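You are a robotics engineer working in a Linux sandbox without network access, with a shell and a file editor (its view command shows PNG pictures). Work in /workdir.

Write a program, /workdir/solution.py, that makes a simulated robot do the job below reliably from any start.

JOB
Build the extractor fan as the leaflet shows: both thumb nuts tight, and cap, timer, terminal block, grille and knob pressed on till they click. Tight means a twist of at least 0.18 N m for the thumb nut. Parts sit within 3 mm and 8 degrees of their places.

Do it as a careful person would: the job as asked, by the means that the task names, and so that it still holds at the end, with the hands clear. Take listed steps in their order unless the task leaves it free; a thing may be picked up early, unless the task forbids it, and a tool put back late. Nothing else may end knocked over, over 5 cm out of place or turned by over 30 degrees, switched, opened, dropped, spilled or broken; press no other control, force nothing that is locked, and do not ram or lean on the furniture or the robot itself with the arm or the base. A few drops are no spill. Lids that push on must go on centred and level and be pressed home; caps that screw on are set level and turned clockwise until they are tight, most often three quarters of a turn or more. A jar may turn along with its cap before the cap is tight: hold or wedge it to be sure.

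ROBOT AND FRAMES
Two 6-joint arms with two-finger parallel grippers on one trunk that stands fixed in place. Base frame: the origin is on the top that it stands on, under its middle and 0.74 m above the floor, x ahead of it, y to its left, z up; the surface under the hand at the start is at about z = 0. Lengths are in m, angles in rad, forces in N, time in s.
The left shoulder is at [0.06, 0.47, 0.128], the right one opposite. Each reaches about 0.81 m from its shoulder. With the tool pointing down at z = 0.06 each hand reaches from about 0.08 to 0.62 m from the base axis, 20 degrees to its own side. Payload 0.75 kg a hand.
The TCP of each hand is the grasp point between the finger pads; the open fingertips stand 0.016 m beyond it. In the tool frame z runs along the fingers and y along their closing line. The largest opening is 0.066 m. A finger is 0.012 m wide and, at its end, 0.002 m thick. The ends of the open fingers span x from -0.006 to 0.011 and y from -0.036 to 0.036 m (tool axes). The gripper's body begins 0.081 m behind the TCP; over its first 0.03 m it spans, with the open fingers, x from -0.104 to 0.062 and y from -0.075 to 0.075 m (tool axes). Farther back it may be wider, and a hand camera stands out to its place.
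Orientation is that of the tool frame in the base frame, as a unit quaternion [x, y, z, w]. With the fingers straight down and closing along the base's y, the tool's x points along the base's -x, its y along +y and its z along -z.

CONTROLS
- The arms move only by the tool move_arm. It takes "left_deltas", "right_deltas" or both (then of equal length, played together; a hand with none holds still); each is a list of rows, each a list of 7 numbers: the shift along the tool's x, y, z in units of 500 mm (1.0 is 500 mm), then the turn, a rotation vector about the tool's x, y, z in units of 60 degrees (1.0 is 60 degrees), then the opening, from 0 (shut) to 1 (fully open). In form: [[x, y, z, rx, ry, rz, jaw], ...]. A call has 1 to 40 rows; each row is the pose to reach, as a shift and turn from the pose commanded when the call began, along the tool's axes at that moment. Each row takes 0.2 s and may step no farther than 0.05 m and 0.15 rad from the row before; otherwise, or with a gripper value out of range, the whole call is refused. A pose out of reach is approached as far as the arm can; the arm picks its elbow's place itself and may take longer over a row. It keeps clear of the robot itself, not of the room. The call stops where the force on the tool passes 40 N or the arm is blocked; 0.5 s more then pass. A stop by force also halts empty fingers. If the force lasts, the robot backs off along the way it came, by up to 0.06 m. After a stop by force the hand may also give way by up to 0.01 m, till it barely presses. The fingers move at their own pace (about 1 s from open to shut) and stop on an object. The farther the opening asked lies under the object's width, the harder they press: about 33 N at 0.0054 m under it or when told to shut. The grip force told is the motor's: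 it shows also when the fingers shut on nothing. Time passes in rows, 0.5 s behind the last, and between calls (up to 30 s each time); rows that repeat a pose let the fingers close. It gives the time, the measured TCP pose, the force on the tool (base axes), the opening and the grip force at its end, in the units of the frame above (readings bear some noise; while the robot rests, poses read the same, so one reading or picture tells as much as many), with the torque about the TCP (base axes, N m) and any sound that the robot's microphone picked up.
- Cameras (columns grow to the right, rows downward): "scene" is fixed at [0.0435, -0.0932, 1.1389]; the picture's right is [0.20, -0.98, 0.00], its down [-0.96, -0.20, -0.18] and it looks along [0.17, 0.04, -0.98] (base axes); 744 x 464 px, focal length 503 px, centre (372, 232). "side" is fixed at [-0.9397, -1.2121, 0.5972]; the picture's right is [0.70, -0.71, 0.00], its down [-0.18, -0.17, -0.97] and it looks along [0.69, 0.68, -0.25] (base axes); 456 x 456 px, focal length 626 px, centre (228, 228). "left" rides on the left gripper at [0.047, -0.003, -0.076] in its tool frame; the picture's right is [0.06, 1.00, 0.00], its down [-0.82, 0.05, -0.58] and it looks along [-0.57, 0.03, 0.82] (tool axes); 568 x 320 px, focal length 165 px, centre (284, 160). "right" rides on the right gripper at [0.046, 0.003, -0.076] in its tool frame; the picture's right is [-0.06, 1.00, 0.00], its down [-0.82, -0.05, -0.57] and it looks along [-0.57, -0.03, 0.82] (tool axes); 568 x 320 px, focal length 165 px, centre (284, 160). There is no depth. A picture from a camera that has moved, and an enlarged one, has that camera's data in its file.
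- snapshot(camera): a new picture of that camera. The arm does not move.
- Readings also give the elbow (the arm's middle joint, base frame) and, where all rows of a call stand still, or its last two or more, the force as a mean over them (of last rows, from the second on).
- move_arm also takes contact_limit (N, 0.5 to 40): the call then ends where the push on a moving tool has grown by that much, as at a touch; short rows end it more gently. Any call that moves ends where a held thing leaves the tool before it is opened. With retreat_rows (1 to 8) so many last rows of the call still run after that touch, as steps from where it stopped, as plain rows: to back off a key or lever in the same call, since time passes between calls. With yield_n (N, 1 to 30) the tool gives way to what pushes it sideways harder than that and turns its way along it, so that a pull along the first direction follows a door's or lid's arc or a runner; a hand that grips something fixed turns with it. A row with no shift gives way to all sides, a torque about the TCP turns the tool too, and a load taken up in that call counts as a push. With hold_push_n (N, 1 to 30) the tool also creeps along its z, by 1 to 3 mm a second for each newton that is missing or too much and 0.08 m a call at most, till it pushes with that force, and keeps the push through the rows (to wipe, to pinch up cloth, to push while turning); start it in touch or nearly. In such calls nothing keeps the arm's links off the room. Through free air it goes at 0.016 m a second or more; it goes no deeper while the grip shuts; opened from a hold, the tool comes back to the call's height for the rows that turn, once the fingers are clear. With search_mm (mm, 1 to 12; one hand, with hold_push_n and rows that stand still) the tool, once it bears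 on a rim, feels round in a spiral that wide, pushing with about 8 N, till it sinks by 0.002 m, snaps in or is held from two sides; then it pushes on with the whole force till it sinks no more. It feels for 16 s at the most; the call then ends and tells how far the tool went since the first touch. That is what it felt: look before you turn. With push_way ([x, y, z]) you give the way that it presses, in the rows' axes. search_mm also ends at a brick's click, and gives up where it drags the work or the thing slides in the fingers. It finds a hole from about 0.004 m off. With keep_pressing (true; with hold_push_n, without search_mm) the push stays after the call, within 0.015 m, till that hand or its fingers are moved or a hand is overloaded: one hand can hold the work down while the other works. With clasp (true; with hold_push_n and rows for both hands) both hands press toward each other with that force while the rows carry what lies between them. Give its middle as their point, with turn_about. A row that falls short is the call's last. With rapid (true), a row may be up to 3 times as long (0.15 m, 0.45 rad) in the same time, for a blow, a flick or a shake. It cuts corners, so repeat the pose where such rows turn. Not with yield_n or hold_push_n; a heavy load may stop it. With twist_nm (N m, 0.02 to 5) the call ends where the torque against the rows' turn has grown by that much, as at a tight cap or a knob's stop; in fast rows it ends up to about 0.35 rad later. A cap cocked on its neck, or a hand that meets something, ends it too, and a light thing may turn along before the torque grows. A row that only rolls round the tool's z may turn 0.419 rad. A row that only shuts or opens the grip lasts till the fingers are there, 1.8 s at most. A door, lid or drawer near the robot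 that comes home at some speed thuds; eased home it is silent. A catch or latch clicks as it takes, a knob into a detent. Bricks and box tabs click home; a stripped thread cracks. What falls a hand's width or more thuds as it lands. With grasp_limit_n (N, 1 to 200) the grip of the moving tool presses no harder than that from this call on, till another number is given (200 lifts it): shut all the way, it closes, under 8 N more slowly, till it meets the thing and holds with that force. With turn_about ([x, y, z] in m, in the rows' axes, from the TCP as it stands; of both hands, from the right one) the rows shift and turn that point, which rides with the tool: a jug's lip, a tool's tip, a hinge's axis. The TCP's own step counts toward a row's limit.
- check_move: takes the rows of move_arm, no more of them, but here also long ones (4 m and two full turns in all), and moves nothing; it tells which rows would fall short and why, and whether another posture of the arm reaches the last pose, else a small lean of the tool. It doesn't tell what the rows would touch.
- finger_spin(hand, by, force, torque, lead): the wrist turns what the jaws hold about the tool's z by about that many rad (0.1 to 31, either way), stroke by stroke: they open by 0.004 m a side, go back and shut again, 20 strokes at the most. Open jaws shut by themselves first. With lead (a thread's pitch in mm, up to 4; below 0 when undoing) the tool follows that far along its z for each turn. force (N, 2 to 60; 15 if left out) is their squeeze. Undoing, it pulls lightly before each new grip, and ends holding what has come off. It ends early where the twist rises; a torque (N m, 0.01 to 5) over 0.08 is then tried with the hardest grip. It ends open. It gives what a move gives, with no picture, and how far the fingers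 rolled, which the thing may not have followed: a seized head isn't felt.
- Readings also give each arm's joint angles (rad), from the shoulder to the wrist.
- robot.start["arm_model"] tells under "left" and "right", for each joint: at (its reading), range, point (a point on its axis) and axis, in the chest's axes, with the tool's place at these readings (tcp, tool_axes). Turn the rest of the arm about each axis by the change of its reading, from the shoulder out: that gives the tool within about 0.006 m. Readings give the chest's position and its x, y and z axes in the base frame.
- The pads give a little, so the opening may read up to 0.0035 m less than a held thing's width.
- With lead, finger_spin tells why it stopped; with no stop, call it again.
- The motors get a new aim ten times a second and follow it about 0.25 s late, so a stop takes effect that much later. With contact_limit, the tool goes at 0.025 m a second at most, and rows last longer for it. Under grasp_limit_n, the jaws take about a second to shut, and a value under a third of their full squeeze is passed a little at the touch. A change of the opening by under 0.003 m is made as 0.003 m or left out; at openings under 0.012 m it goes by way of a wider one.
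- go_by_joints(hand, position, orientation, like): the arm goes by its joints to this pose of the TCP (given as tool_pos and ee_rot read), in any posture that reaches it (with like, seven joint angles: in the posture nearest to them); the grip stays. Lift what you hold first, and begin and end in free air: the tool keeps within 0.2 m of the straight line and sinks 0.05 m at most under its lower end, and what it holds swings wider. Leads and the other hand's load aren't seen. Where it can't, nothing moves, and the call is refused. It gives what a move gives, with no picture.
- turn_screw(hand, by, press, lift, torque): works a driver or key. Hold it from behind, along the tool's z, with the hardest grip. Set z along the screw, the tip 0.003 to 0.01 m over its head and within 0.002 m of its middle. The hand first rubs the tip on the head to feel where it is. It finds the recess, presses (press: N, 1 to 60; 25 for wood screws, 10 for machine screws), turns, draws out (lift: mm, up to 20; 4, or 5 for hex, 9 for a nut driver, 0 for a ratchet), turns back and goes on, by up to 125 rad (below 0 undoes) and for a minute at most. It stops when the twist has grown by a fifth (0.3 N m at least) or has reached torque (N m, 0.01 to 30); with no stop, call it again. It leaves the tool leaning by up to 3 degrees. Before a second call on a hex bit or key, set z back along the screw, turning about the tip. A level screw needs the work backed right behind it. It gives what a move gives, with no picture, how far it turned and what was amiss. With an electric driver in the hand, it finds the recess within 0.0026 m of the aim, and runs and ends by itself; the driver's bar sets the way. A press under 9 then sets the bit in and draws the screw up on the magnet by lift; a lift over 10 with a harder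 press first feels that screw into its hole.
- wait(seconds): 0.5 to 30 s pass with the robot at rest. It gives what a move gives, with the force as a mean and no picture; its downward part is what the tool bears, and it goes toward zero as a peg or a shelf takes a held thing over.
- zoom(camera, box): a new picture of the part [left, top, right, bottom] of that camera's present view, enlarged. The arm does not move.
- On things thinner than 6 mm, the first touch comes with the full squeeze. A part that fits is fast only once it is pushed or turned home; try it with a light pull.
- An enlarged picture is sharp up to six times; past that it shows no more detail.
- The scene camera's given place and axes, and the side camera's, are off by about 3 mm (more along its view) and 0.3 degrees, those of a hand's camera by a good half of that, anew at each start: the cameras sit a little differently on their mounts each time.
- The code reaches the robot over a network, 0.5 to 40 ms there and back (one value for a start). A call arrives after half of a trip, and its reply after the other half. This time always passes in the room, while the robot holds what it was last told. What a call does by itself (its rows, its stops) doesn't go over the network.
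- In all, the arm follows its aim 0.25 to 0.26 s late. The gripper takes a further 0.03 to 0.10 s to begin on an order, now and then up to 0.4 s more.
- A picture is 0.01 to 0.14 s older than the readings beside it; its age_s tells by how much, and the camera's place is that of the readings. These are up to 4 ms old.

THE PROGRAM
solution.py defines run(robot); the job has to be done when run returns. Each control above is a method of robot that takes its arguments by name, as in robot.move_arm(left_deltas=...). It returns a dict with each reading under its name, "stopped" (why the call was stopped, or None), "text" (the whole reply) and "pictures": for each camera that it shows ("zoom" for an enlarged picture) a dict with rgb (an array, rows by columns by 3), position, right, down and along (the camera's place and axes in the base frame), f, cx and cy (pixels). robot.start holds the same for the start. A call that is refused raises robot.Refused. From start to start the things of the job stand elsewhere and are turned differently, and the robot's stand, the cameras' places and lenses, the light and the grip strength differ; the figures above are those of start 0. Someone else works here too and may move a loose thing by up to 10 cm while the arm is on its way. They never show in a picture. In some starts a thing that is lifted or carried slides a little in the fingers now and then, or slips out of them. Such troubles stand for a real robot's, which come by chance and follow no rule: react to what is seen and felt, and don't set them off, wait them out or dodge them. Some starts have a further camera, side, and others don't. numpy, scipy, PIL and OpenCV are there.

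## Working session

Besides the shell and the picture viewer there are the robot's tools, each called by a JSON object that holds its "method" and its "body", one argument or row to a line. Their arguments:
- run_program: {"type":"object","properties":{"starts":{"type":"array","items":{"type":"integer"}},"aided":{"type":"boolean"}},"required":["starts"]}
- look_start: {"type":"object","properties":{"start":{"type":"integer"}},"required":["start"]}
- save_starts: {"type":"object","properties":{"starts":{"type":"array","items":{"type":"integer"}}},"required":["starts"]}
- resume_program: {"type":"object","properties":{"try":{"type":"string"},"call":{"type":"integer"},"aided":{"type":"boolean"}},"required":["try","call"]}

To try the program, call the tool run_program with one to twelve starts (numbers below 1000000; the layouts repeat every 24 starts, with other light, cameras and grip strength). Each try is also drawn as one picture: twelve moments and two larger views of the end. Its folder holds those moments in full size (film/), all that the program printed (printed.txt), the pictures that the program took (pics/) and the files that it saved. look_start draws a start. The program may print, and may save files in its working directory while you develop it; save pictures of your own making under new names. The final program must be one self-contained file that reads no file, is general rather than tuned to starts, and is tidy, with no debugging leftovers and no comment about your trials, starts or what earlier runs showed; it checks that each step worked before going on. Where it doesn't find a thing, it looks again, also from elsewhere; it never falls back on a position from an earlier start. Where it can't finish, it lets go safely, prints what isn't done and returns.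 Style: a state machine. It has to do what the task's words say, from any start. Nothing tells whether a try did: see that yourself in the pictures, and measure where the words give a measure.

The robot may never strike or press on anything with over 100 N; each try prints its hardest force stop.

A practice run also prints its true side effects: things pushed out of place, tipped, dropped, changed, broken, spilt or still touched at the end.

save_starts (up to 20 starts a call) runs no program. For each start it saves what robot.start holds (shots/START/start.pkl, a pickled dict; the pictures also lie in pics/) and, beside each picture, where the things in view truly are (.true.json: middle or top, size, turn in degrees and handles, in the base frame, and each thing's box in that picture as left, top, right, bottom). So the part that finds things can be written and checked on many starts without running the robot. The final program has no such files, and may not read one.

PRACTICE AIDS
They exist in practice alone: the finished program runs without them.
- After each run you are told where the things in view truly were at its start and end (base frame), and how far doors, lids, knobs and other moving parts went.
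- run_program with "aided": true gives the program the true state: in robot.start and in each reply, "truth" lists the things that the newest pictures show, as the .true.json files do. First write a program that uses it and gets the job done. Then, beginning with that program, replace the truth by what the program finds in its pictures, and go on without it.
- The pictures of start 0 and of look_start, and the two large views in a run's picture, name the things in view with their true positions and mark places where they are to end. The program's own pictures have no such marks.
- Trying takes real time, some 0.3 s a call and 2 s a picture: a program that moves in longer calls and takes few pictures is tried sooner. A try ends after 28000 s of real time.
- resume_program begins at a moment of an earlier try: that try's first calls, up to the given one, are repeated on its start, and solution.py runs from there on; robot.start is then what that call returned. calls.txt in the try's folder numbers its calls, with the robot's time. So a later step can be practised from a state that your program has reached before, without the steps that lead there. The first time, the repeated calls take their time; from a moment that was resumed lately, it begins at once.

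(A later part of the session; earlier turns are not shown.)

```bash
cd /workdir; cat src/e_parts.py
```

```text
# ---------------------------------------------------------------- what is known of the things

QUARTER_X, QUARTER_Y = turn([np.pi / 2, 0, 0]), turn([0, np.pi / 2, 0])


class Part:
    """A thing, and where it is: on the table, in a hand or on another part (sizes are given in mm).

    pinch, width: the point at which it is gripped, and how wide it is there.
    on, seat: the part that takes it, and its place on that part.
    entry: how far above its seat it meets its socket or shaft.
    short: how far above its seat the fingers let it go.
    sides: in how many turns about its height it looks alike (0: it is round)."""

    def __init__(self, name, shape, colour, size, pinch, width=None, on=None, seat=(0, 0, 0), entry=0, short=0,
                 sides=0, clicks=False, soft=False):
        self.name, self.shape, self.colour, self.size = name, shape, colour, np.array(size) * MM
        self.pinch, self.width = np.array(pinch) * MM, (width or size[0]) * MM
        self.on, self.seat, self.entry, self.short = on, np.array(seat) * MM, entry * MM, short * MM
        self.sides, self.clicks, self.soft = sides, clicks, soft
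        self.host, self.local = None, None
        self.fast = False       # it has clicked home, or is screwed tight
        self.upset = False      # it has been lost from sight, so it may have fallen over
        self.ruled_out = []     # places where it seemed to be, but was not

    @property
    def pose(self):
        return self.local if self.host is None else self.host.pose @ self.local

    @property
    def known(self):
        return self.local is not None and getattr(self.host, 'known', True)

    def put(self, pose, host=None):
        self.host, self.local = host, pose if host is None else inv(host.pose) @ pose

    def lose(self):
        self.host = self.local = None
        self.upset = True

    @property
    def middle(self):
        return apply(self.pose, self.size * UP / 2)

    def corners(self, margin=0., pose=None):
        signs = np.array(list(itertools.product((-1, 1), repeat=3)))
        return apply(self.pose if pose is None else pose, signs * (self.size / 2 + margin) + self.size * UP / 2)

    def distances(self, points, limit):
        """How far these points are from the part, up to limit."""
        local = apply(inv(self.pose), points)
        near = (np.abs(local - self.size * UP / 2) < self.size / 2 + limit).all(1)
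        distances = np.full(len(points), limit)
        if near.any():
            distances[near] = np.minimum(self.shape.distance(local[near]), limit)
        return distances

    def resting(self, spot, axes):
        """The pose in which it rests on this spot, turned as these axes tell."""
        middle = spot + np.abs(axes[2]) @ self.size / 2 * UP
        return frame(axes, middle - axes[:, 2] * self.size[2] / 2)

    def attitudes(self):
        """The turns in which to look for it, in a list for each face that it may rest on."""
        if not self.sides:
            lying = [turn_z(yaw * DEG) @ QUARTER_X for yaw in range(0, 360, 20)]
            return [[np.eye(3)]] + [lying] * (self.upset and self.size[0] < .05)
        leans = [np.eye(3), QUARTER_X, QUARTER_Y] if self.sides == 2 else [np.eye(3)]
        step = 15 if self.sides == 2 else 5
        return [[turn_z(yaw * DEG) @ lean for yaw in range(0, 360 // self.sides, step)] for lean in leans]


def fan_parts():
    """The fan's parts, in the leaflet's order."""
    plate = Part('back plate', plate_shape(), (144, 140, 128), (200, 160, 80), (28.3, -1, 26), 3, sides=1)
    motor = Part('motor', motor_shape(), (210, 202, 180), (42, 42, 51), (0, 0, 16),
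                 on=plate, seat=(*AXIS, 6), entry=7.1)
    impeller = Part('impeller', impeller_shape(), (63, 62, 58), (92, 92, 19), (0, 0, 11), 26,
                    on=motor, seat=(0, 0, 24), entry=27)
    cap = Part('cap', cap_shape(), (206, 72, 62), (20, 20, 14), (0, 0, 8.5),
               on=motor, seat=(0, 0, 42.5), entry=8.5, clicks=True)
    terminal = Part('terminal block', terminal_shape(), (220, 125, 50), (24, 16, 28), (0, 0, 19),
                    on=plate, seat=(66, -33, 6), entry=8.1, sides=2, clicks=True)
    capacitor = Part('capacitor', capacitor_shape(), (220, 213, 193), (22, 22, 38), (0, 0, 26),
                     on=plate, seat=(66, -2, 6), entry=10.2)
    timer = Part('timer', timer_shape(), (75, 120, 189), (26, 40, 32), (0, 0, 21),
                 on=plate, seat=(66, 43, 6), entry=8.1, sides=2, clicks=True)
    hood = Part('hood', hood_shape(), (240, 235, 215), (200, 160, 85), (52, 0, 72.5), 35.5,
                on=plate, seat=(0, 0, 6), entry=15, sides=1)
    nuts = [Part('thumb nut', add_nut(Shape(.5)), (75, 73, 68), (27, 27, 15), (0, 0, 10),
                 on=plate, seat=(*stud, 68), entry=12, short=5.5) for stud in STUDS]
    pad = Part('filter pad', pad_shape(), (80, 107, 151), (58, 58, 17), (0, 0, 15.5),
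               on=hood, seat=(*AXIS, 60.5), entry=8.5, short=5, soft=True)
    knob = Part('knob', knob_shape(), (75, 168, 148), (22, 22, 14), (0, 0, 8.5),
                on=hood, seat=(*KNOB_SHAFT, 76), entry=9, clicks=True)
    grille = Part('grille', grille_shape(), (225, 220, 200), (76, 76, 35.5), (0, 0, 29.5), 29,
                  on=hood, seat=(*AXIS, 62), entry=7, clicks=True)
    return [plate, motor, impeller, cap, terminal, capacitor, timer, hood, *nuts, pad, knob, grille]


def trays():
    return [Part(name, tray_shape(length, colour), colour, (length, 250, 12), (0, 0, 4), sides=sides)
            for name, length, colour, sides in (('green tray', 250, (101, 144, 104), 4),
                                                ('blue tray', 290, (100, 140, 180), 1))]


def surroundings():
    """The robot's own feet and mast, and the far end of the table, where the leaflet leans."""
    shape = Shape().lathe([(48, 0), (48, 40), (32, 40), (32, 600), (0, 600)], DARK, outlined=False)
    for y in (-470, 470):
        shape.lathe([(105, 0), (105, 30), (75, 30), (75, 180), (0, 180)], DARK, 60, y, outlined=False)
    for step in range(6):
        shape.box(720 + 30 * step, 0, 400, 1200, 0, 45 * (step + 1), DARK, edges='')
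    part = Part('surroundings', shape, DARK, (2000, 2000, 600), (0, 0, 0))
    part.put(np.eye(4))
    return part


# ---------------------------------------------------------------- finding things

TABLE = (200, 185, 150)
CELL = .002
FIELD = np.stack(np.meshgrid(np.arange(.03, .55, CELL), np.arange(-.42, .62, CELL), 0., indexing='ij'), -1)[:, :, 0]


def tone(rgb):
    """Brightness and two colour ratios, all as logarithms."""
    log = np.log(np.asarray(rgb, 'f4') + 15)
    return np.stack([log.mean(-1), log[..., 0] - log[..., 1], log[..., 2] - log[..., 1]], -1)


def likeness(tones, colour):
    wanted = tone(colour)
    spread = .05 + .22 * norm(wanted[1:])
    return np.exp(-.5 * np.square((tones - wanted) / [.45, spread, spread]).sum(-1))


def tint_of(view):
    """What the light and the camera add to each tone, judged by the table's top."""
    tones = tone(view.rgb[::4, ::4]).reshape(-1, 3) - tone(TABLE)
    table = tones[(np.abs(tones) < [.45, .12, .15]).all(1)]
    return np.median(table, 0) if len(table) > 200 else np.zeros(3)


def colour_match(view, part, pose):
    """How like the part's colour the picture is where the part would show."""
    corners = view.project(apply(pose, part.shape.points[::7]))
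    inside = corners.mean(0) + np.vstack([share * (corners - corners.mean(0)) for share in (.3, .5, .7)])
    return np.percentile(likeness(tone(view.sample(inside, .7)) - tint_of(view), part.colour), 75)


def likely_spots(view, part, ground, count):
    """Where on the ground the picture shows a patch of the part's size and colour: (score, spot)."""
    sizes = np.sort(part.size)[1:] if part.sides == 2 else part.size[:2]
    inner = min(sizes) / 2 - .003
    outer = (norm(sizes) if part.sides else sizes[0]) / 2 + .003
    pixels = view.project(ground + (part.pinch[2] + .005) * UP)
    rgb = view.sample(pixels, .7)
    seen = view.shows(pixels.reshape(-1, 2)).reshape(rgb.shape[:2])
    alike = (likeness(tone(rgb) - view.tint, part.colour) * seen).astype('f4')
    disc = cv2.getStructuringElement(cv2.MORPH_ELLIPSE, (2 * int(inner / CELL) + 1,) * 2)
    fill = cv2.filter2D(alike, -1, disc / disc.sum(), borderType=cv2.BORDER_CONSTANT)
    steps = []
    for way in (turn_z(k * np.pi / 6)[:2, 0] / CELL for k in range(12)):
        a, b = (np.roll(rgb, np.round(way * radius).astype(int), (0, 1)) for radius in (inner, outer))
        step = np.abs(a - b).sum(-1) / ((a + b).sum(-1) / 2 + 180)
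        steps.append(step / (step + .06))
    score, spots = fill * np.sort(steps, 0)[:7].mean(0) ** 2, []
    for _ in range(count):
        cell = np.unravel_index(score.argmax(), score.shape)
        spots.append((score[cell], ground[cell]))
        score[norm(FIELD - FIELD[cell], axis=2) < outer] = 0
    return [(score, spot) for score, spot in spots if score > max(.015, .25 * spots[0][0])]


def recognise(view, part, spot, reach, others=()):
    """Fits of the part within about reach of this spot, one for each face that it may rest on.

    Returns a list of (score, pose), the best first."""
    pixels, fits = reach * view.focal / norm(view.pose[:3, 3] - spot), []
    for turns in part.attitudes():
        guesses = []
        for axes in turns:
            pose = part.resting(spot, axes)
            score, shift = best_shift(view, part.shape, pose, pixels, others)
            height = spot[2] + part.size[2] / 2
            pixel = view.project([*spot[:2], height])
            change = view.at_height(pixel + shift, height) - view.at_height(pixel, height)
            guesses.append((score, frame(axes, pose[:3, 3] + change)))
        tries = [fit([view], part.shape, pose, (.01, .01, .002, .002, .002, .2), (8, 6, 4, 3, 2.5, 2.5), others)
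                 for _, pose in best_first(guesses)[:2 if part.sides == 2 else 4]]
        fits.append(best_first([(score, pose) for pose, score, _ in tries])[0])
    return best_first(fits)


def search(view, part, ground, others=()):
    """The places where the picture may show the part: (score, pose), the best first."""
    count, reach = (2, .06) if part.size[0] > .1 else (5, .008)
    found = []
    for patch, spot in likely_spots(view, part, ground, count):
        score, pose = recognise(view, part, spot, reach, others)[0]
        found.append((score * np.sqrt(patch), pose))
    return best_first(found)


def best_first(results):
    return sorted(results, key=lambda result: -result[0])
```

```bash
cd /workdir; cat src/f_bench.py
```

```text
# ---------------------------------------------------------------- the bench: seeing and planning

HEADROOM = .025             # a hand and its load cross the table this far above the tallest thing
ELBOW_ROOM = .008           # nearer than this, a thing counts as in the way
ON_TABLE = (.005, .005, .002, .003, .003, .05)      # doubts about a pose: shifts and turns
IN_HAND = (.003, .003, .003, .006, .006, .03)
ASKEW = (.004, .004, .004, .05, .05, .05)
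SEEN = .4                   # the least share of its edges by which a hand's camera knows a part
# Where the hand looks at the back plate from, to calibrate itself: yaw, lean, height, distance.
CALIBRATION_VIEWS = ((0, 10, .2, .06), (55, 0, .17, .02), (130, 0, .16, .02), (55, 25, .16, .1),
                     (0, -20, .15, -.04), (-55, 20, .16, .09), (-130, 0, .16, .02), (-15, 30, .15, .12))
TIPPING_LEANS = (-40, -35, -30, 50, 55, 60)         # leans of a grip that can tip a part by a quarter turn
STEEP = -.45                # the fingers point down at least this much
SPOTS = np.array(list(itertools.product(np.arange(.1, .47, .02), np.arange(-.3, .53, .02), [0.])))
RING = np.array([turn_z(k * np.pi / 24)[:, 0] for k in range(48)])
NO_LOAD = np.zeros((0, 3))


def bearing(vector):
    return np.arctan2(vector[1], vector[0])


def easiest_first(ways):
    return sorted(ways, key=lambda way: way[0])


def stands(part):
    return tilt_of(part.pose) < 30 * DEG


class Bench:
    """The arms and the things before them."""

    def __init__(self, robot):
        self.robot = robot
        self.arms = self.left, self.right = Arm(robot, 'left'), Arm(robot, 'right')
        self.parts, self.trays, self.fixed = fan_parts(), trays(), surroundings()
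        self.plate, self.hood, self.nuts = self.parts[0], self.parts[7], self.parts[8:10]
        self.scene, self.scene_fix = View(robot.start['pictures']['scene']), np.eye(4)

    def things(self, *skip):
        return [p for p in self.parts + self.trays if p.known and p not in skip]

    def neighbours(self, part):
        """The shapes and poses of the parts that may hide some of this one."""
        return [(p.shape, p.pose) for p in self.things(part, *self.trays)
                if norm(p.middle - part.middle) < (norm(p.size) + norm(part.size)) / 2 + .03]

    def floor_under(self, points, *skip):
        """These points, set on what lies there: the table, a tray, or the fan."""
        flat, eye = np.reshape(points, (-1, 3)) * [1, 1, 0], 50 * UP
        for part in self.things(*skip):
            if part in (self.plate, self.hood, *self.trays) or isinstance(part.host, Part):
                local = apply(inv(part.pose), flat) * [1, 1, 0]
                over = (np.abs(local) < part.size / 2).all(1)
                height = part.pose[2, 3] + eye[2] * (1 - part.shape.cast(eye, local[over] - eye)[0])
                flat[over, 2] = np.maximum(flat[over, 2], height)
        return flat.reshape(np.shape(points))

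    def floor_of(self, part):
        """The spot that a part rests on."""
        if part in self.trays or part is self.plate:
            return part.middle * [1, 1, 0]
        heights = self.floor_under(part.middle + .008 * RING, part)[:, 2]
        return np.array([*part.middle[:2], np.median(heights)])

    def face_of(self, part):
        """The part by which this one is seen: the hood stands for the back plate that it covers."""
        return self.hood if part is self.plate and self.hood.host is part else part

    def merge_into_hood(self, nut):
        """From now on see a tight nut as a mark of the hood: it shows better than the hood's white edges."""
        add_nut(self.hood.shape, *(nut.seat - self.hood.seat) / MM)
        nut.local = None

    def put_by_face(self, part, pose):
        face = self.face_of(part)
        part.put(pose if face is part else pose @ inv(face.local), part.host)

    # -- seeing

    def scene_view(self):
        view = photograph(self.robot, 'scene', self.scene, FIELD[[0, 0, -1, -1], [0, -1, 0, -1]])
        view.pose = self.scene_fix @ view.told
        for hull in self.left.hulls() + self.right.hulls():
            view.cover(hull)
        return view

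    def take_stock(self, view):
        """Check that each loose thing is still at its place, and look for those that are not."""
        loose = [self.hood, *self.trays] + sorted(self.parts[:7] + self.parts[8:], key=lambda p: -p.size[:2].prod())
        missing = [p for p in loose if p.host is None and not (p.known and self.still_there(view, p))]
        if self.plate in missing and self.plate.known:
            missing.remove(self.plate)
            self.find(view, self.plate)
        for part in missing:
            part.local = None
        for part in self.things(*self.trays):
            view.cover(apply(part.pose, part.shape.points))
        for part in missing:
            if self.find(view, part) and part not in self.trays:
                view.cover(apply(self.face_of(part).pose, self.face_of(part).shape.points))

    def still_there(self, view, part):
        if part in self.trays:
            return True
        face = self.face_of(part)
        pose, score, _ = fit([view], face.shape, face.pose, ON_TABLE, (4, 3, 2.5), self.neighbours(face))
        return score > .42 and norm(between(face.pose, pose)[:2]) < .007

    def find(self, view, part):
        """Look for a part all over a picture; tells whether it seems to be there."""
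        face, view.tint = self.face_of(part), tint_of(view)
        ground = FIELD + .002 * UP
        if part.size[0] < .1:
            ground[..., 2] = cv2.medianBlur(self.floor_under(FIELD)[..., 2].astype('f4'), 5)
        taken = part.ruled_out + [apply(nut.on.pose, nut.seat) for nut in self.nuts if nut.fast]
        for score, pose in search(view, face, ground):
            if score > .15 and all(norm((pose[:3, 3] - spot)[:2]) > .015 for spot in taken):
                self.put_by_face(part, pose)
                part.put(part.resting(self.floor_of(part), part.pose[:3, :3]))
                return True
        return False

    def measure(self, arm, part, doubt, view=None):
        """Refine a part's pose with a hand's camera; what is mounted on it follows."""
        face = self.face_of(part)
        view = view or arm.look(face.corners(.008))
        others, pose = self.neighbours(face), face.pose
        best = fit([view], face.shape, pose, doubt, others=others)
        if best[1] < .6:
            reach = .012 * view.focal / norm(view.pose[:3, 3] - face.middle)
            guess = shifted_in(view, pose, best_shift(view, face.shape, pose, reach, others)[1])
            second = fit([view], face.shape, guess, doubt, others=others, prior=pose)
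            best = second if second[1] > best[1] + .05 else best
        if best[1] < SEEN:
            raise Trouble(f'the {face.name} is not where it was')
        self.put_by_face(part, best[0])

    def measure_load(self, arm, part):
        """See how a part sits in the fingers: it may have slid in them, or swung about the pads."""
        view = arm.look(part.corners(.014))
        pose, pads, closing = part.pose, apply(arm.pose, PADS), arm.pose[:3, 1]
        shape = part.shape
        if part.soft:
            shape = Squashed(shape, closing @ pose[:3, :3], np.clip(arm.opening / part.width, .5, 1))
        swing = np.r_[np.cross(closing, pose[:3, 3] - pads), closing]
        slid = np.c_[np.diag(IN_HAND), .1 * swing]
        reach = .008 * view.focal / norm(view.pose[:3, 3] - pads)
        steady, score, _ = fit([view], shape, pose, IN_HAND)
        fits = [(score + .05, score, steady)]
        for sinkings in ((0,), (.008, .016, .024)):
            guesses = [raised(frame(turn(closing * angle), pads) @ frame(None, -pads) @ pose, -sinking)
                       for angle in np.arange(-4, 5) * .07 for sinking in sinkings]
            for _, shift, guess in best_first([(*best_shift(view, shape, g, reach), g) for g in guesses])[:3]:
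                found, score, _ = fit([view], shape, shifted_in(view, guess, shift), slid, prior=guess)
                change = between(pose, found)
                fits.append((score - .8 * abs(change[3:] @ closing) - 5 * abs(change[2]), score, found))
            if best_first(fits)[0][0] > .55:
                break
        _, score, found = best_first(fits)[0]
        if score < SEEN:
            raise Trouble('it is not in the fingers as it was')
        part.put(found, arm)

    def calibrate(self, arm, doubt):
        """Look at the back plate from all round, to learn where the hand truly is."""
        plate, rough, sightings = self.plate, self.plate.pose, []
        ahead, arm.flaws = bearing(rough[:3, 3] - arm.shoulder), 0 * arm.flaws
        for yaw, lean, height, back in CALIBRATION_VIEWS:
            yaw = ahead + yaw * DEG
            point = rough[:3, 3] + height * UP - back * turn_z(yaw)[:, 0]
            poses = [tool_pose(point - pull * turn_z(ahead)[:, 0], yaw, lean * DEG) for pull in np.arange(0, .2, .02)]
            arm.travel(next((pose for pose in poses if arm.reaches(raised(pose, .02), .05)), poses[-1]))
            view, pose = arm.look(plate.corners(.01)), plate.pose
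            if len(sightings) < 3:
                guesses = [moved(pose, np.array([0, 0, rise, 0, 0, spin]))
                           for rise in (-.012, 0, .012) for spin in np.arange(-2, 3) * .05]
                _, shift, pose = max(((*best_shift(view, plate.shape, guess, 30 if sightings else 50), guess)
                                      for guess in guesses), key=lambda result: result[0])
                pose = shifted_in(view, pose, shift)
            pose, score, covariance = fit([view], plate.shape, pose, [.02] * 3 + [.1] * 3, (8, 6, 4, 2.5, 2.5))
            if score > .42:
                weight = inv(np.linalg.cholesky(covariance + np.diag(np.repeat([.0003, .0025], 3) ** 2)))
                sightings.append((view.joints, inv(view.pose) @ pose, weight))
                pose, misfits = arm.calibrate(sightings, rough, doubt)
                plate.put(pose)
        if len(sightings) < 5 or misfits.max() > 6:
            raise Trouble(f'the {arm.side} hand could not calibrate itself on the back plate')

    def correct_scene(self, seen_at):
        """Set the scene camera right by the back plate, which it saw at seen_at and whose true pose is known now."""
        view, plate = self.scene_view(), self.plate
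        pose, score, _ = fit([view], plate.shape, seen_at, (.02, .02, .015, .001, .001, .02), (6, 4, 3, 2.5, 2.5))
        if score < .3 or norm(view.project(pose[:3, 3]) - view.project(seen_at[:3, 3])) > 4:
            raise Trouble('it has been moved')
        self.scene_fix = plate.pose @ inv(pose) @ self.scene_fix
        for part in self.things(plate):
            part.local = None

    def top_is_marked(self, arm, part):
        """Whether the block's face at its top bears the screws or dots of its true top."""
        view = arm.look(part.corners(.008))
        self.measure(arm, part, ON_TABLE, view)
        long_side = np.eye(3)[part.size[:2].argmax()]
        line = np.linspace(-.4, .4, 40)[:, None] * part.size * long_side + part.size * UP
        beside = .36 * part.size * np.cross(UP, long_side)
        middle, *sides = (tone(view.sample(view.project(apply(part.pose, line + k * beside)), 1.))
                          for k in (0, -1, 1))
        return (norm((middle - np.median(np.vstack(sides), 0))[:, 1:], axis=1) > .3).mean() > .15

    # -- planning

    def crowding(self, points, *skip):
        """How close these points come to things; infinite where they touch."""
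        distances = np.array([np.minimum(points[:, 2], ELBOW_ROOM)] + [
            part.distances(points, ELBOW_ROOM) for part in [self.fixed, *self.things(*skip)]])
        return np.square(1 - distances / ELBOW_ROOM).sum() if distances.min() > .0007 else np.inf

    def cruising(self, pose, load=NO_LOAD):
        """The pose raised until the hand and its load (points in the tool's frame) pass over everything."""
        tops = [p.pose[2, 3] + p.size[2] for p in self.things() if not isinstance(p.host, Arm)]
        lowest = (np.vstack([hand_points(FULL_OPENING), load]) @ pose[2, :3]).min() + pose[2, 3]
        return raised(pose, max(max([.08, *tops]) + HEADROOM - lowest, 0))

    def cost(self, arm, pose, opening, *skip, load=NO_LOAD, margin=.15):
        """How awkward a pose of the hand is; infinite where it can't be had."""
        strain = arm.strain(pose, margin)
        if strain == np.inf or not arm.reaches(self.cruising(pose, load), margin):
            return np.inf
        return strain + self.crowding(apply(pose, hand_points(round(opening, 3))), *skip)

    def viewpoint(self, arm, point, distance, yaws=np.arange(0, 360, 30) * DEG, leans=(0, 25, 45)):
        """The cost and the pose of the easiest view of a point."""
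        poses = [hand_at(point, yaw, lean * DEG) @ frame(None, (-.015, 0, -distance))
                 for yaw in yaws for lean in leans]
        return easiest_first([(self.cost(arm, pose, FULL_OPENING), pose) for pose in poses])[0]

    def grips(self, arm, part, leans):
        """The ways to take a part: (cost, tool pose in the part's frame, opening), the easiest first."""
        pose, ways = part.pose, []
        point = apply(pose, part.pinch)
        if not stands(part):
            point = apply(pose, min(part.pinch[2], part.size[2] / 2 + .002) * UP)
            point[2] = max(point[2], self.floor_of(part)[2] + .0115)
        if part.sides:
            flat = [k for k in range(1 if part.sides == 1 else 3) if abs(pose[2, k]) < .5]
            closings = [(bearing(pose[:3, k]) + side * np.pi / 2, part.size[k] if k else part.width)
                        for k in flat for side in (1, -1)]
        elif stands(part):
            closings = [(yaw * DEG, part.width) for yaw in range(0, 360, 15)]
        else:
            closings = [(bearing(side * pose[:3, 2]), part.width) for side in (1, -1)]
        for (yaw, width), lean in itertools.product(closings, leans):
            tool = hand_at(point, yaw, lean * DEG)
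            if arm.drawn_in(self.cruising(tool, apply(inv(tool), part.corners())), .15) is None:
                continue
            for gap, penalty in ((.006, 0), (.003, 3)):
                opening = min(width + 2 * gap, FULL_OPENING)
                cost = self.cost(arm, tool, opening) + penalty
                if cost < np.inf:
                    ways.append((cost, inv(pose) @ tool, opening))
                    break
        return easiest_first(ways)

    def easiest_seat(self, arm, part, grip, opening, margin=.15):
        """The cost and the pose, on the part that takes it, of the easiest way round to mount a part."""
        step, load = 360 // part.sides if part.sides else 15, part.corners(pose=inv(grip))
        seats = [upright(part.seat, yaw * DEG) for yaw in range(0, 360, step)]
        return easiest_first([(self.cost(arm, part.on.pose @ seat @ grip, opening, part, load=load, margin=margin), seat)
                              for seat in seats])[0]

    def way_to_seat(self, part, arms):
        """The easiest way to take a standing part straight to its seat: (arm, grip, opening) or None."""
        lean_sets = [[0]] if part in self.nuts else [[0], [20, -20, 25, -25, 30, -30]]
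        for leans, arm in itertools.product(lean_sets, arms):
            ways, seat_costs = [], {}
            for cost, grip, opening in self.grips(arm, part, leans):
                kind = grip.tobytes() if part.sides else round(grip[2, 0], 2)
                if kind not in seat_costs:
                    seat_costs[kind] = self.easiest_seat(arm, part, grip, opening)[0]
                ways.append((cost + seat_costs[kind], grip, opening))
            if ways and easiest_first(ways)[0][0] < np.inf:
                return arm, *easiest_first(ways)[0][1:]
        return None

    def leads_on(self, part, pose):
        """Whether the left hand could mount the part from this pose, or at least stand it up."""
        before = part.pose
        part.put(pose)
        if stands(part):
            good = self.way_to_seat(part, [self.left]) is not None
        else:
            good = any(cost < 9 and grip[2, 2] < STEEP for cost, grip, _ in self.grips(self.left, part, TIPPING_LEANS))
        part.put(before)
        return good

    def free_spots(self, part):
        """Places on the table or a tray, handy for the left arm, with room for a part."""
        radius = norm(np.sort(part.size)[1:]) / 2 if part.sides or not stands(part) else part.size[0] / 2
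        around = np.vstack([RING * r for r in np.arange(radius + .02, 0, -.008)]) + .009 * UP
        span = norm((SPOTS - self.left.shoulder)[:, :2], axis=1)
        floors = self.floor_under(SPOTS[(span > .27) & (span < .53), None] + (radius + .012) * RING[::6], part)
        level = floors[(np.ptp(floors[..., 2], axis=1) < MM) & (floors[:, 0, 2] < .005)].mean(1)
        return [spot for spot in level if self.crowding(around + spot, part) < 1]

    def way_to_spot(self, arm, part, attitudes):
        """The easiest way to set a part down in one of these attitudes, so that it can go on from there.

        Returns (arm, grip, opening, pose) or None."""
        grips = [way for way in self.grips(arm, part, (0, 25, *TIPPING_LEANS))
                 if any((axes @ way[1][:3, 2])[2] < STEEP for axes in attitudes)][:4]
        ways = []
        for spot, axes in itertools.product(self.free_spots(part) if grips else [], attitudes):
            pose, effort = part.resting(spot, axes), 2 * norm(spot - part.middle)
            ways += [(effort + cost + arm.strain(pose @ grip), grip, opening, pose)
                     for cost, grip, opening in grips if (pose @ grip)[2, 2] < STEEP]
        ways = [(least + self.cost(arm, pose @ grip, opening, part) - arm.strain(pose @ grip), grip, opening, pose)
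                for least, grip, opening, pose in easiest_first(ways)[:1200] if least < np.inf]
        return next(((arm, grip, opening, pose) for cost, grip, opening, pose in easiest_first(ways)[:300]
                     if cost < np.inf and self.leads_on(part, pose)), None)
```

```bash
cd /workdir; cat src/g_job.py
```

```text
# ---------------------------------------------------------------- the job

PARKED = {'left': tool_pose([.36, .52, .2]), 'right': tool_pose([.36, -.47, .2])}
STANDING_LEANS = (-40, -35, -30, 50, 55, 60)        # leans of a grip that can tip a part upright
PROBES = ((0, 0), (0, 0), (.9, 0), (-.9, 0), (0, .9), (0, -.9), (1.2, 1.2), (-1.2, -1.2), (1.2, -1.2), (-1.2, 1.2))
TIGHT = .26                 # N m: the twist that a nut is given, well over the least that will do
SOFT_SQUEEZE = 6            # N
PATIENCE = 6                # setbacks with one part before the job is given up


class Job(Bench):
    """The state machine: each state is a method that returns the next state."""

    def __init__(self, robot):
        super().__init__(robot)
        self.todo = list(self.parts)
        self.calibrated, self.setbacks = [], 0
        self.arm = self.left                        # the arm at work
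        self.grip = self.opening = self.spot = None         # how the part is taken, and where it is set down
        self.taken_from = self.held_width = None

    @property
    def part(self):
        return self.todo[0]

    @property
    def eye(self):
        """The arm whose camera guides a part to its seat: the hood hides its own from the hand that holds it."""
        return self.other(self.arm) if self.part is self.hood else self.arm

    def other(self, arm):
        return self.right if arm is self.left else self.left

    def run(self, state):
        while state:
            try:
                state = state()
            except (Trouble, self.robot.Refused) as trouble:
                print(f'{self.part.name}: {trouble}')
                self.setbacks += 1
                state = self.recover if self.setbacks <= PATIENCE else self.give_up

    def load_of(self, arm):
        return self.part.corners(pose=self.part.local) if self.todo and self.part.host is arm else NO_LOAD

    def fly(self, arm, pose):
        """Go up, across and down."""
        load = self.load_of(arm)
        if arm.astray:
            arm.travel(cruising(arm.pose, load), pace=.015)
            arm.regain_aim()
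        way = [cruising(arm.pose, load), cruising(pose, load), pose]
        arm.travel(*[b for a, b in zip([arm.pose] + way, way) if np.abs(a - b).max() > .002] or [pose])

    def park(self, *arms):
        for arm in arms:
            if np.abs(arm.pose - PARKED[arm.side]).max() > .05:
                self.fly(arm, PARKED[arm.side])

    def take_up(self, arm, part, tool, opening):
        """Come down over a part, look once more, grip it and lift it a little."""
        grip, above = inv(part.pose) @ tool, max(.04, part.size[2] - part.pinch[2] + .01)
        arm.jaw = opening
        self.fly(arm, raised(tool, above))
        self.measure(arm, part, ON_TABLE)
        if norm((part.pose @ grip - tool)[:3, 3]) > .004:
            arm.travel(raised(part.pose @ grip, above))
        arm.settle(part.pose @ grip, MM)
        arm.grip(0, SOFT_SQUEEZE if part.soft else 200)
        if not -.003 < opening - arm.opening < .02 + .01 * part.soft or arm.opening < .001:
            raise Trouble('the fingers did not close on it')
        self.taken_from, self.held_width = part.pose, arm.opening
        part.put(part.pose, arm)
        arm.travel(raised(arm.pose, .028), pace=.01)
        self.measure_load(arm, part)

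    def released(self, arm, part):
        """The opening that lets a part go."""
        return FULL_OPENING if part.soft else min(arm.opening + .01, FULL_OPENING)

    def let_go(self, arm, part, host=None):
        arm.relax()
        part.put(part.pose, host)
        arm.grip(self.released(arm, part))
        arm.travel(raised(arm.pose, .045), pace=.01)

    def set_down(self, arm, part, pose, sure=True):
        """From above, lower the held part to this pose on the table."""
        arm.travel(raised(pose @ inv(part.local), .02))
        with contextlib.suppress(*[] if sure else [Trouble]):
            self.measure_load(arm, part)
        arm.settle(raised(pose @ inv(part.local), .002), .002)
        arm.push(max(part.pose[2, 3] - pose[2, 3], 0), 1.5)
        self.let_go(arm, part)
        part.put(frame(pose[:3, :3], [*part.pose[:2, 3], pose[2, 3]]))

    def carry_over(self, arm, part, pose):
        """Bring the held part high over this pose, and see how it has come through."""
        self.fly(arm, cruising(pose @ inv(part.local), self.load_of(arm)))
        self.measure_load(arm, part)

    # -- the states

    def survey(self):
        """With the arms out of the way, see where everything is."""
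        self.park(*self.arms)
        self.take_stock(self.scene_view())
        if not self.plate.known:
            raise Trouble('the back plate is not in sight')
        if self.left not in self.calibrated:
            return self.learn_left
        if self.part is self.plate:
            return self.place_plate
        if self.right not in self.calibrated:
            return self.learn_right
        if not self.part.known:
            raise Trouble('it is not in sight')
        return self.inspect

    def learn_left(self):
        seen_at = self.plate.pose
        self.calibrate(self.left, (.015, .015, 1e-5, 1e-5, 1e-5, .02))
        self.park(self.left)
        self.correct_scene(seen_at)
        self.calibrated.append(self.left)
        return self.survey

    def learn_right(self):
        self.calibrate(self.right, [1e-5] * 6)
        self.calibrated.append(self.right)
        return self.survey

    def place_plate(self):
        """Bring the back plate to where both arms reach all of it."""
        arm, plate = self.left, self.plate
        self.arm = arm
        goal = self.building_site()
        grips = [hand_at(plate.pinch, yaw * DEG) for yaw in (86, 266)]
        grip = min(grips, key=lambda g: max(abs(arm.joints_for(pose @ g)[5]) for pose in (plate.pose, goal)))
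        self.take_up(arm, plate, plate.pose @ grip, .018)
        grip, start = inv(plate.local), upright(self.taken_from[:3, 3], yaw_of(plate.pose))
        over = upright(goal[:3, 3], yaw_of(start))
        swing = (arm.joints_for(goal @ grip) - arm.joints_for(over @ grip))[5]
        swing += wrapped(yaw_of(goal) - yaw_of(over) - swing)
        way = [*np.linspace(start, over, 6), *(over @ upright((0, 0, 0), a) for a in np.linspace(0, swing, 19)[1:])]
        swept = np.vstack([apply(pose, footprint(plate, .003)) for pose in way])
        height = next((h for h in (.028, .05, .07) if self.crowding(swept + (h - .01) * UP, plate) < np.inf), .11)
        arm.travel(*[raised(pose, height) @ grip for pose in (start, over)], pace=.02)
        arm.travel(*[raised(pose, height) @ grip for pose in way[11::6]])
        self.set_down(arm, plate, goal)
        self.measure(arm, plate, ON_TABLE)
        return self.done

    def building_site(self):
        """A free place for the back plate, with the hood's box toward the robot."""
        plate, wanted = self.plate, np.array([.275, .095, 0])
        offsets = itertools.product(np.arange(-4, 5) * .01, np.arange(-5, 6) * .01, [0])
        for offset in sorted(offsets, key=norm):
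            pose = upright(wanted + offset, np.pi)
            studs = [cruising(hand_at(apply(pose, nut.seat))) for nut in self.nuts]
            if (all(self.left.reaches(raised(stud, .01), .1) for stud in studs)
                    and self.crowding(apply(pose, footprint(plate, .01) + .009 * UP), plate) == 0):
                return pose
        raise Trouble('there is no room for it')

    def inspect(self):
        """Take a close look at the next part."""
        part = self.part
        views = [(*self.viewpoint(arm, part.middle, .06 + part.size[0] / 2), arm) for arm in self.arms]
        cost, pose, arm = min(views, key=lambda view: view[0] + (view[2].sign * part.middle[1] > 0) * 10)
        if cost == np.inf:
            raise Trouble('it is out of reach')
        self.arm, arm.jaw = arm, FULL_OPENING
        self.park(self.other(arm))
        self.fly(arm, pose)
        view = arm.look(part.corners(.025))
        score, pose = recognise(view, part, self.floor_under(part.middle), .012, self.neighbours(part))
        if score < SEEN:
            part.ruled_out.append(part.pose[:3, 3])
            part.local = None
            raise Trouble('it is not where it was seen')
        part.put(pose)
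        return self.find_top if part.sides == 2 else self.plan

    def find_top(self):
        """Tell a block's top from its foot."""
        arm, part = self.arm, self.part
        flip = frame(np.diag([1, -1, -1]), part.size * UP)
        if not stands(part):
            ends = [(*self.viewpoint(arm, part.middle, .07, [bearing(-pose[:3, 2])], (20, 35)), pose)
                    for pose in (part.pose, part.pose @ flip)]
            cost, tool, pose = min(ends, key=lambda end: end[0])
            part.put(pose)
            self.fly(arm, tool)
        if not self.top_is_marked(arm, part):
            part.put(part.pose @ flip)
        return self.plan

    def plan(self):
        """Choose the arm and the grip: straight to the seat if that can be, else by way of a free spot."""
        part = self.part
        if stands(part):
            for leans, arm in itertools.product([[0]] + [[20, -20, 30, -30]] * (part not in self.nuts), self.arms):
                ways = [(cost + self.easiest_seat(arm, part, grip, opening)[0], grip, opening)
                        for cost, grip, opening in self.grips(arm, part, leans)[:24]]
                cost, self.grip, self.opening = min(ways, key=lambda way: way[0], default=(np.inf, None, None))
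                if cost < np.inf:
                    self.arm, self.spot = arm, None
                    return self.pick

        def handy(spot):
            return .27 < norm((spot - self.left.shoulder)[:2]) < .53

        turns = [turn_z(yaw * DEG) for yaw in range(0, 360, 30)]
        as_it_lies = [t @ part.pose[:3, :3] for t in turns]
        for arm in self.arms:
            for leans, attitudes in ((() if stands(part) else STANDING_LEANS, turns), ((0, 25), as_it_lies)):
                grips = [way for way in self.grips(arm, part, leans) if (attitudes[0] @ way[1][:3, 2])[2] < -.45][:3]
                way = grips and self.easiest_spot(arm, part, grips, attitudes, handy)
                if way:
                    self.arm, (self.grip, self.opening, self.spot) = arm, way
                    return self.pick
        raise Trouble('there is no way to take it')

    def pick(self):
        self.park(self.other(self.arm))
        self.take_up(self.arm, self.part, self.part.pose @ self.grip, self.opening)
        return self.mount if self.spot is None else self.relay

    def relay(self):
        """Set the part down where it can be taken better."""
        self.carry_over(self.arm, self.part, self.spot)
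        self.set_down(self.arm, self.part, self.spot)
        return self.inspect

    def choose_seat(self):
        grip = raised(inv(self.part.local), .003)
        cost, seat = self.easiest_seat(self.arm, self.part, grip, self.released(self.arm, self.part), .02)
        if cost == np.inf:
            raise Trouble('it sits badly in the fingers')
        return seat

    def mount(self):
        """Bring the part over its seat and feel it in."""
        arm, part, eye = self.arm, self.part, self.eye
        if eye is not arm:
            eye.jaw = FULL_OPENING
            self.fly(eye, hand_at(self.plate.middle, eye.sign * np.pi / 2, 45 * DEG) @ frame(None, (-.03, 0, -.17)))
            self.measure(eye, self.plate, ON_TABLE)
        self.carry_over(arm, part, part.on.pose @ self.choose_seat())
        self.measure(eye, self.plate, ON_TABLE)
        seat = self.choose_seat()
        for probe in PROBES:
            arm.travel(raised(part.on.pose @ seat @ inv(part.local), part.entry + .016), pace=.015)
            if eye is arm:
                self.measure(arm, self.plate, ON_TABLE)
                self.measure_load(arm, part)
            else:
                self.measure(eye, part, ASKEW)
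            goal = part.on.pose @ seat
            tool = moved(goal, np.r_[probe, 0, 0, 0, 0] * MM) @ inv(part.local)
            arm.settle(raised(tool, part.entry + .0025))
            arm.push(max(arm.pose[2, 3] - tool[2, 3] - part.entry + .002, 0), 2)
            height = part.pose[2, 3] - goal[2, 3]
            if height < part.entry - .0012:
                break
        else:
            raise Trouble('it does not go in')
        arm.sounds = ''
        if height > part.short or not part.soft:
            arm.push(max(height - part.short, 0), 2)
        part.fast = part.clicks and arm.push_to_click(24)
        self.let_go(arm, part, part.on)
        return self.check

    def steady(self):
        """With the other hand, hold the fan down, so that it cannot turn along with the nut."""
        helper, stud, ways = self.other(self.arm), self.part.middle, []
        spots = apply(self.hood.pose, list(itertools.product((-.08, -.04, 0, .02, .08), (-.06, -.03, .06), [.066])))
        for spot, yaw, lean in itertools.product(spots, range(0, 360, 30), (30, 45)):
            pose = tool_pose(spot, yaw * DEG, lean * DEG) @ frame(None, -TIP)
            points = apply(pose, hand_points(0.)) - stud
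            gap = (norm(points[:, :2], axis=1) - np.where(points[:, 2] > .06, .125, .055)).min()
            if gap > .015 and norm(spot - stud) > .1:
                ways.append((self.cost(helper, raised(pose, .008), 0.) - 20 * min(gap, .05), pose))
        cost, pose = min(ways, key=lambda way: way[0])
        if cost == np.inf:
            raise Trouble('the other hand cannot reach the fan')
        helper.jaw = 0
        self.fly(helper, raised(pose, .02))
        helper.settle(raised(pose, .003), .003)
        helper.push(.005, 6)
        return self.tighten

    def tighten(self):
        """Screw the nut down, stroke by stroke, until it takes the twist that is asked for."""
        arm, nut, idle, torques = self.arm, self.part, [], [0., 0.]
        tools = [tool_pose(nut.middle, yaw * DEG) for yaw in range(0, 360, 10)]
        axes = min((t for t in tools if arm.reaches(t, .1)), key=lambda t: arm.sign * arm.joints_for(t)[5])[:3, :3]
        for _ in range(12):
            arm.travel(frame(axes, apply(nut.pose, nut.pinch) + .045 * UP))
            self.measure(arm, self.plate, ON_TABLE)
            self.measure(arm, nut, ON_TABLE)
            arm.settle(frame(axes, apply(nut.pose, nut.pinch) + PADS[2] * UP))
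            arm.grip(0)
            if abs(arm.opening - nut.width) > .004:
                raise Trouble('the fingers did not close on it')
            loose = (nut.local[:3, 3] - nut.seat)[2] > .0022
            while arm.sign * arm.joints[5] < 2.7 and np.mean(torques[-2:]) < TIGHT:
                step = 1.9 if loose else np.clip(3.5 * (TIGHT - max(torques[-2:])), .12, 1)
                torque = arm.twist(min(step, 2.8 - arm.sign * arm.joints[5]))
                idle += [torque] * int(loose)
                torques.append(torque - np.median(idle or [.07]))
            nut.fast = np.mean(torques[-2:]) >= TIGHT
            self.let_go(arm, nut, nut.on)
            if nut.fast:
                return self.check
        raise Trouble('it does not get tight')

    def press(self):
        """Press the part home with the shut fingertips."""
        arm, part = self.arm, self.part
        poses = [tool_pose(apply(part.pose, part.size * UP), yaw * DEG, lean * DEG) @ frame(None, -TIP)
                 for yaw in range(0, 360, 30) for lean in (0, 15)]
        pose = min(poses, key=lambda pose: self.cost(arm, raised(pose, .004), 0.))
        arm.jaw, arm.sounds = 0, ''
        self.fly(arm, raised(pose, .02))
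        arm.settle(raised(pose, .003), MM)
        arm.push(.003 + max((part.local[:3, 3] - part.seat)[2], 0), 2)
        arm.push_to_click(32)
        part.fast = True
        arm.relax()
        arm.jaw = part.width + .01
        arm.travel(raised(arm.pose, .045), pace=.01)
        return self.check

    def check(self):
        """See how the part sits, and what it still needs."""
        part, eye = self.part, self.eye
        if part is self.hood:
            part.put(part.pose)
        else:
            self.measure(eye, self.plate, ON_TABLE)
        self.measure(eye, part, ASKEW)
        part.put(part.pose, part.on)
        *aside, height = part.local[:3, 3] - part.seat
        centred = norm(aside) < .0025 and tilt_of(part.local) < 7 * DEG and height < part.entry
        if centred and part in self.nuts and not part.fast:
            return self.steady
        if centred and part.clicks and not part.fast:
            return self.press
        if not centred or abs(height) > .0025:
            part.put(part.pose)
            raise Trouble('it does not sit right')
        part.put(part.on.pose @ upright([*part.local[:2, 3], part.seat[2]], yaw_of(part.local)), part.on)
        return self.done

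    def done(self):
        part = self.todo.pop(0)
        print(f'{part.name}: in place')
        if part in self.nuts:
            self.merge_into_hood(part)
        self.setbacks = 0
        return self.survey if self.todo else self.finish

    def put_back(self):
        """Return what is still held to where it was taken from, and open the hands."""
        arm, part = self.arm, self.part
        if part.host is arm:
            arm.take(self.robot.wait(seconds=1.))
            if arm.opening > max(self.held_width * (.7 if part.soft else .8), .001):
                self.park(self.other(arm))
                self.fly(arm, cruising(self.taken_from @ inv(part.local), self.load_of(arm)))
                self.set_down(arm, part, self.taken_from, sure=False)
            else:
                part.host = part.local = None
        for arm in self.arms:
            if arm.jaw == 0:
                arm.relax()
                arm.grip(min(arm.opening + .01, FULL_OPENING))

    def recover(self):
        """After a setback, begin that step anew."""
        self.put_back()
        return self.survey

    def give_up(self):
        for step in (self.put_back, self.finish):
            with contextlib.suppress(Trouble, self.robot.Refused):
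                step()
        print('Not done:', ', '.join(part.name for part in self.todo))

    def finish(self):
        self.park(*self.arms)


def footprint(part, margin):
    """Points all over the ground that a part covers."""
    x, y = (np.linspace(-half, half, int(half / .005)) for half in part.size[:2] / 2 + margin)
    return np.array(list(itertools.product(x, y, [0.])))


def run(robot):
    job = Job(robot)
    job.run(job.survey)
```

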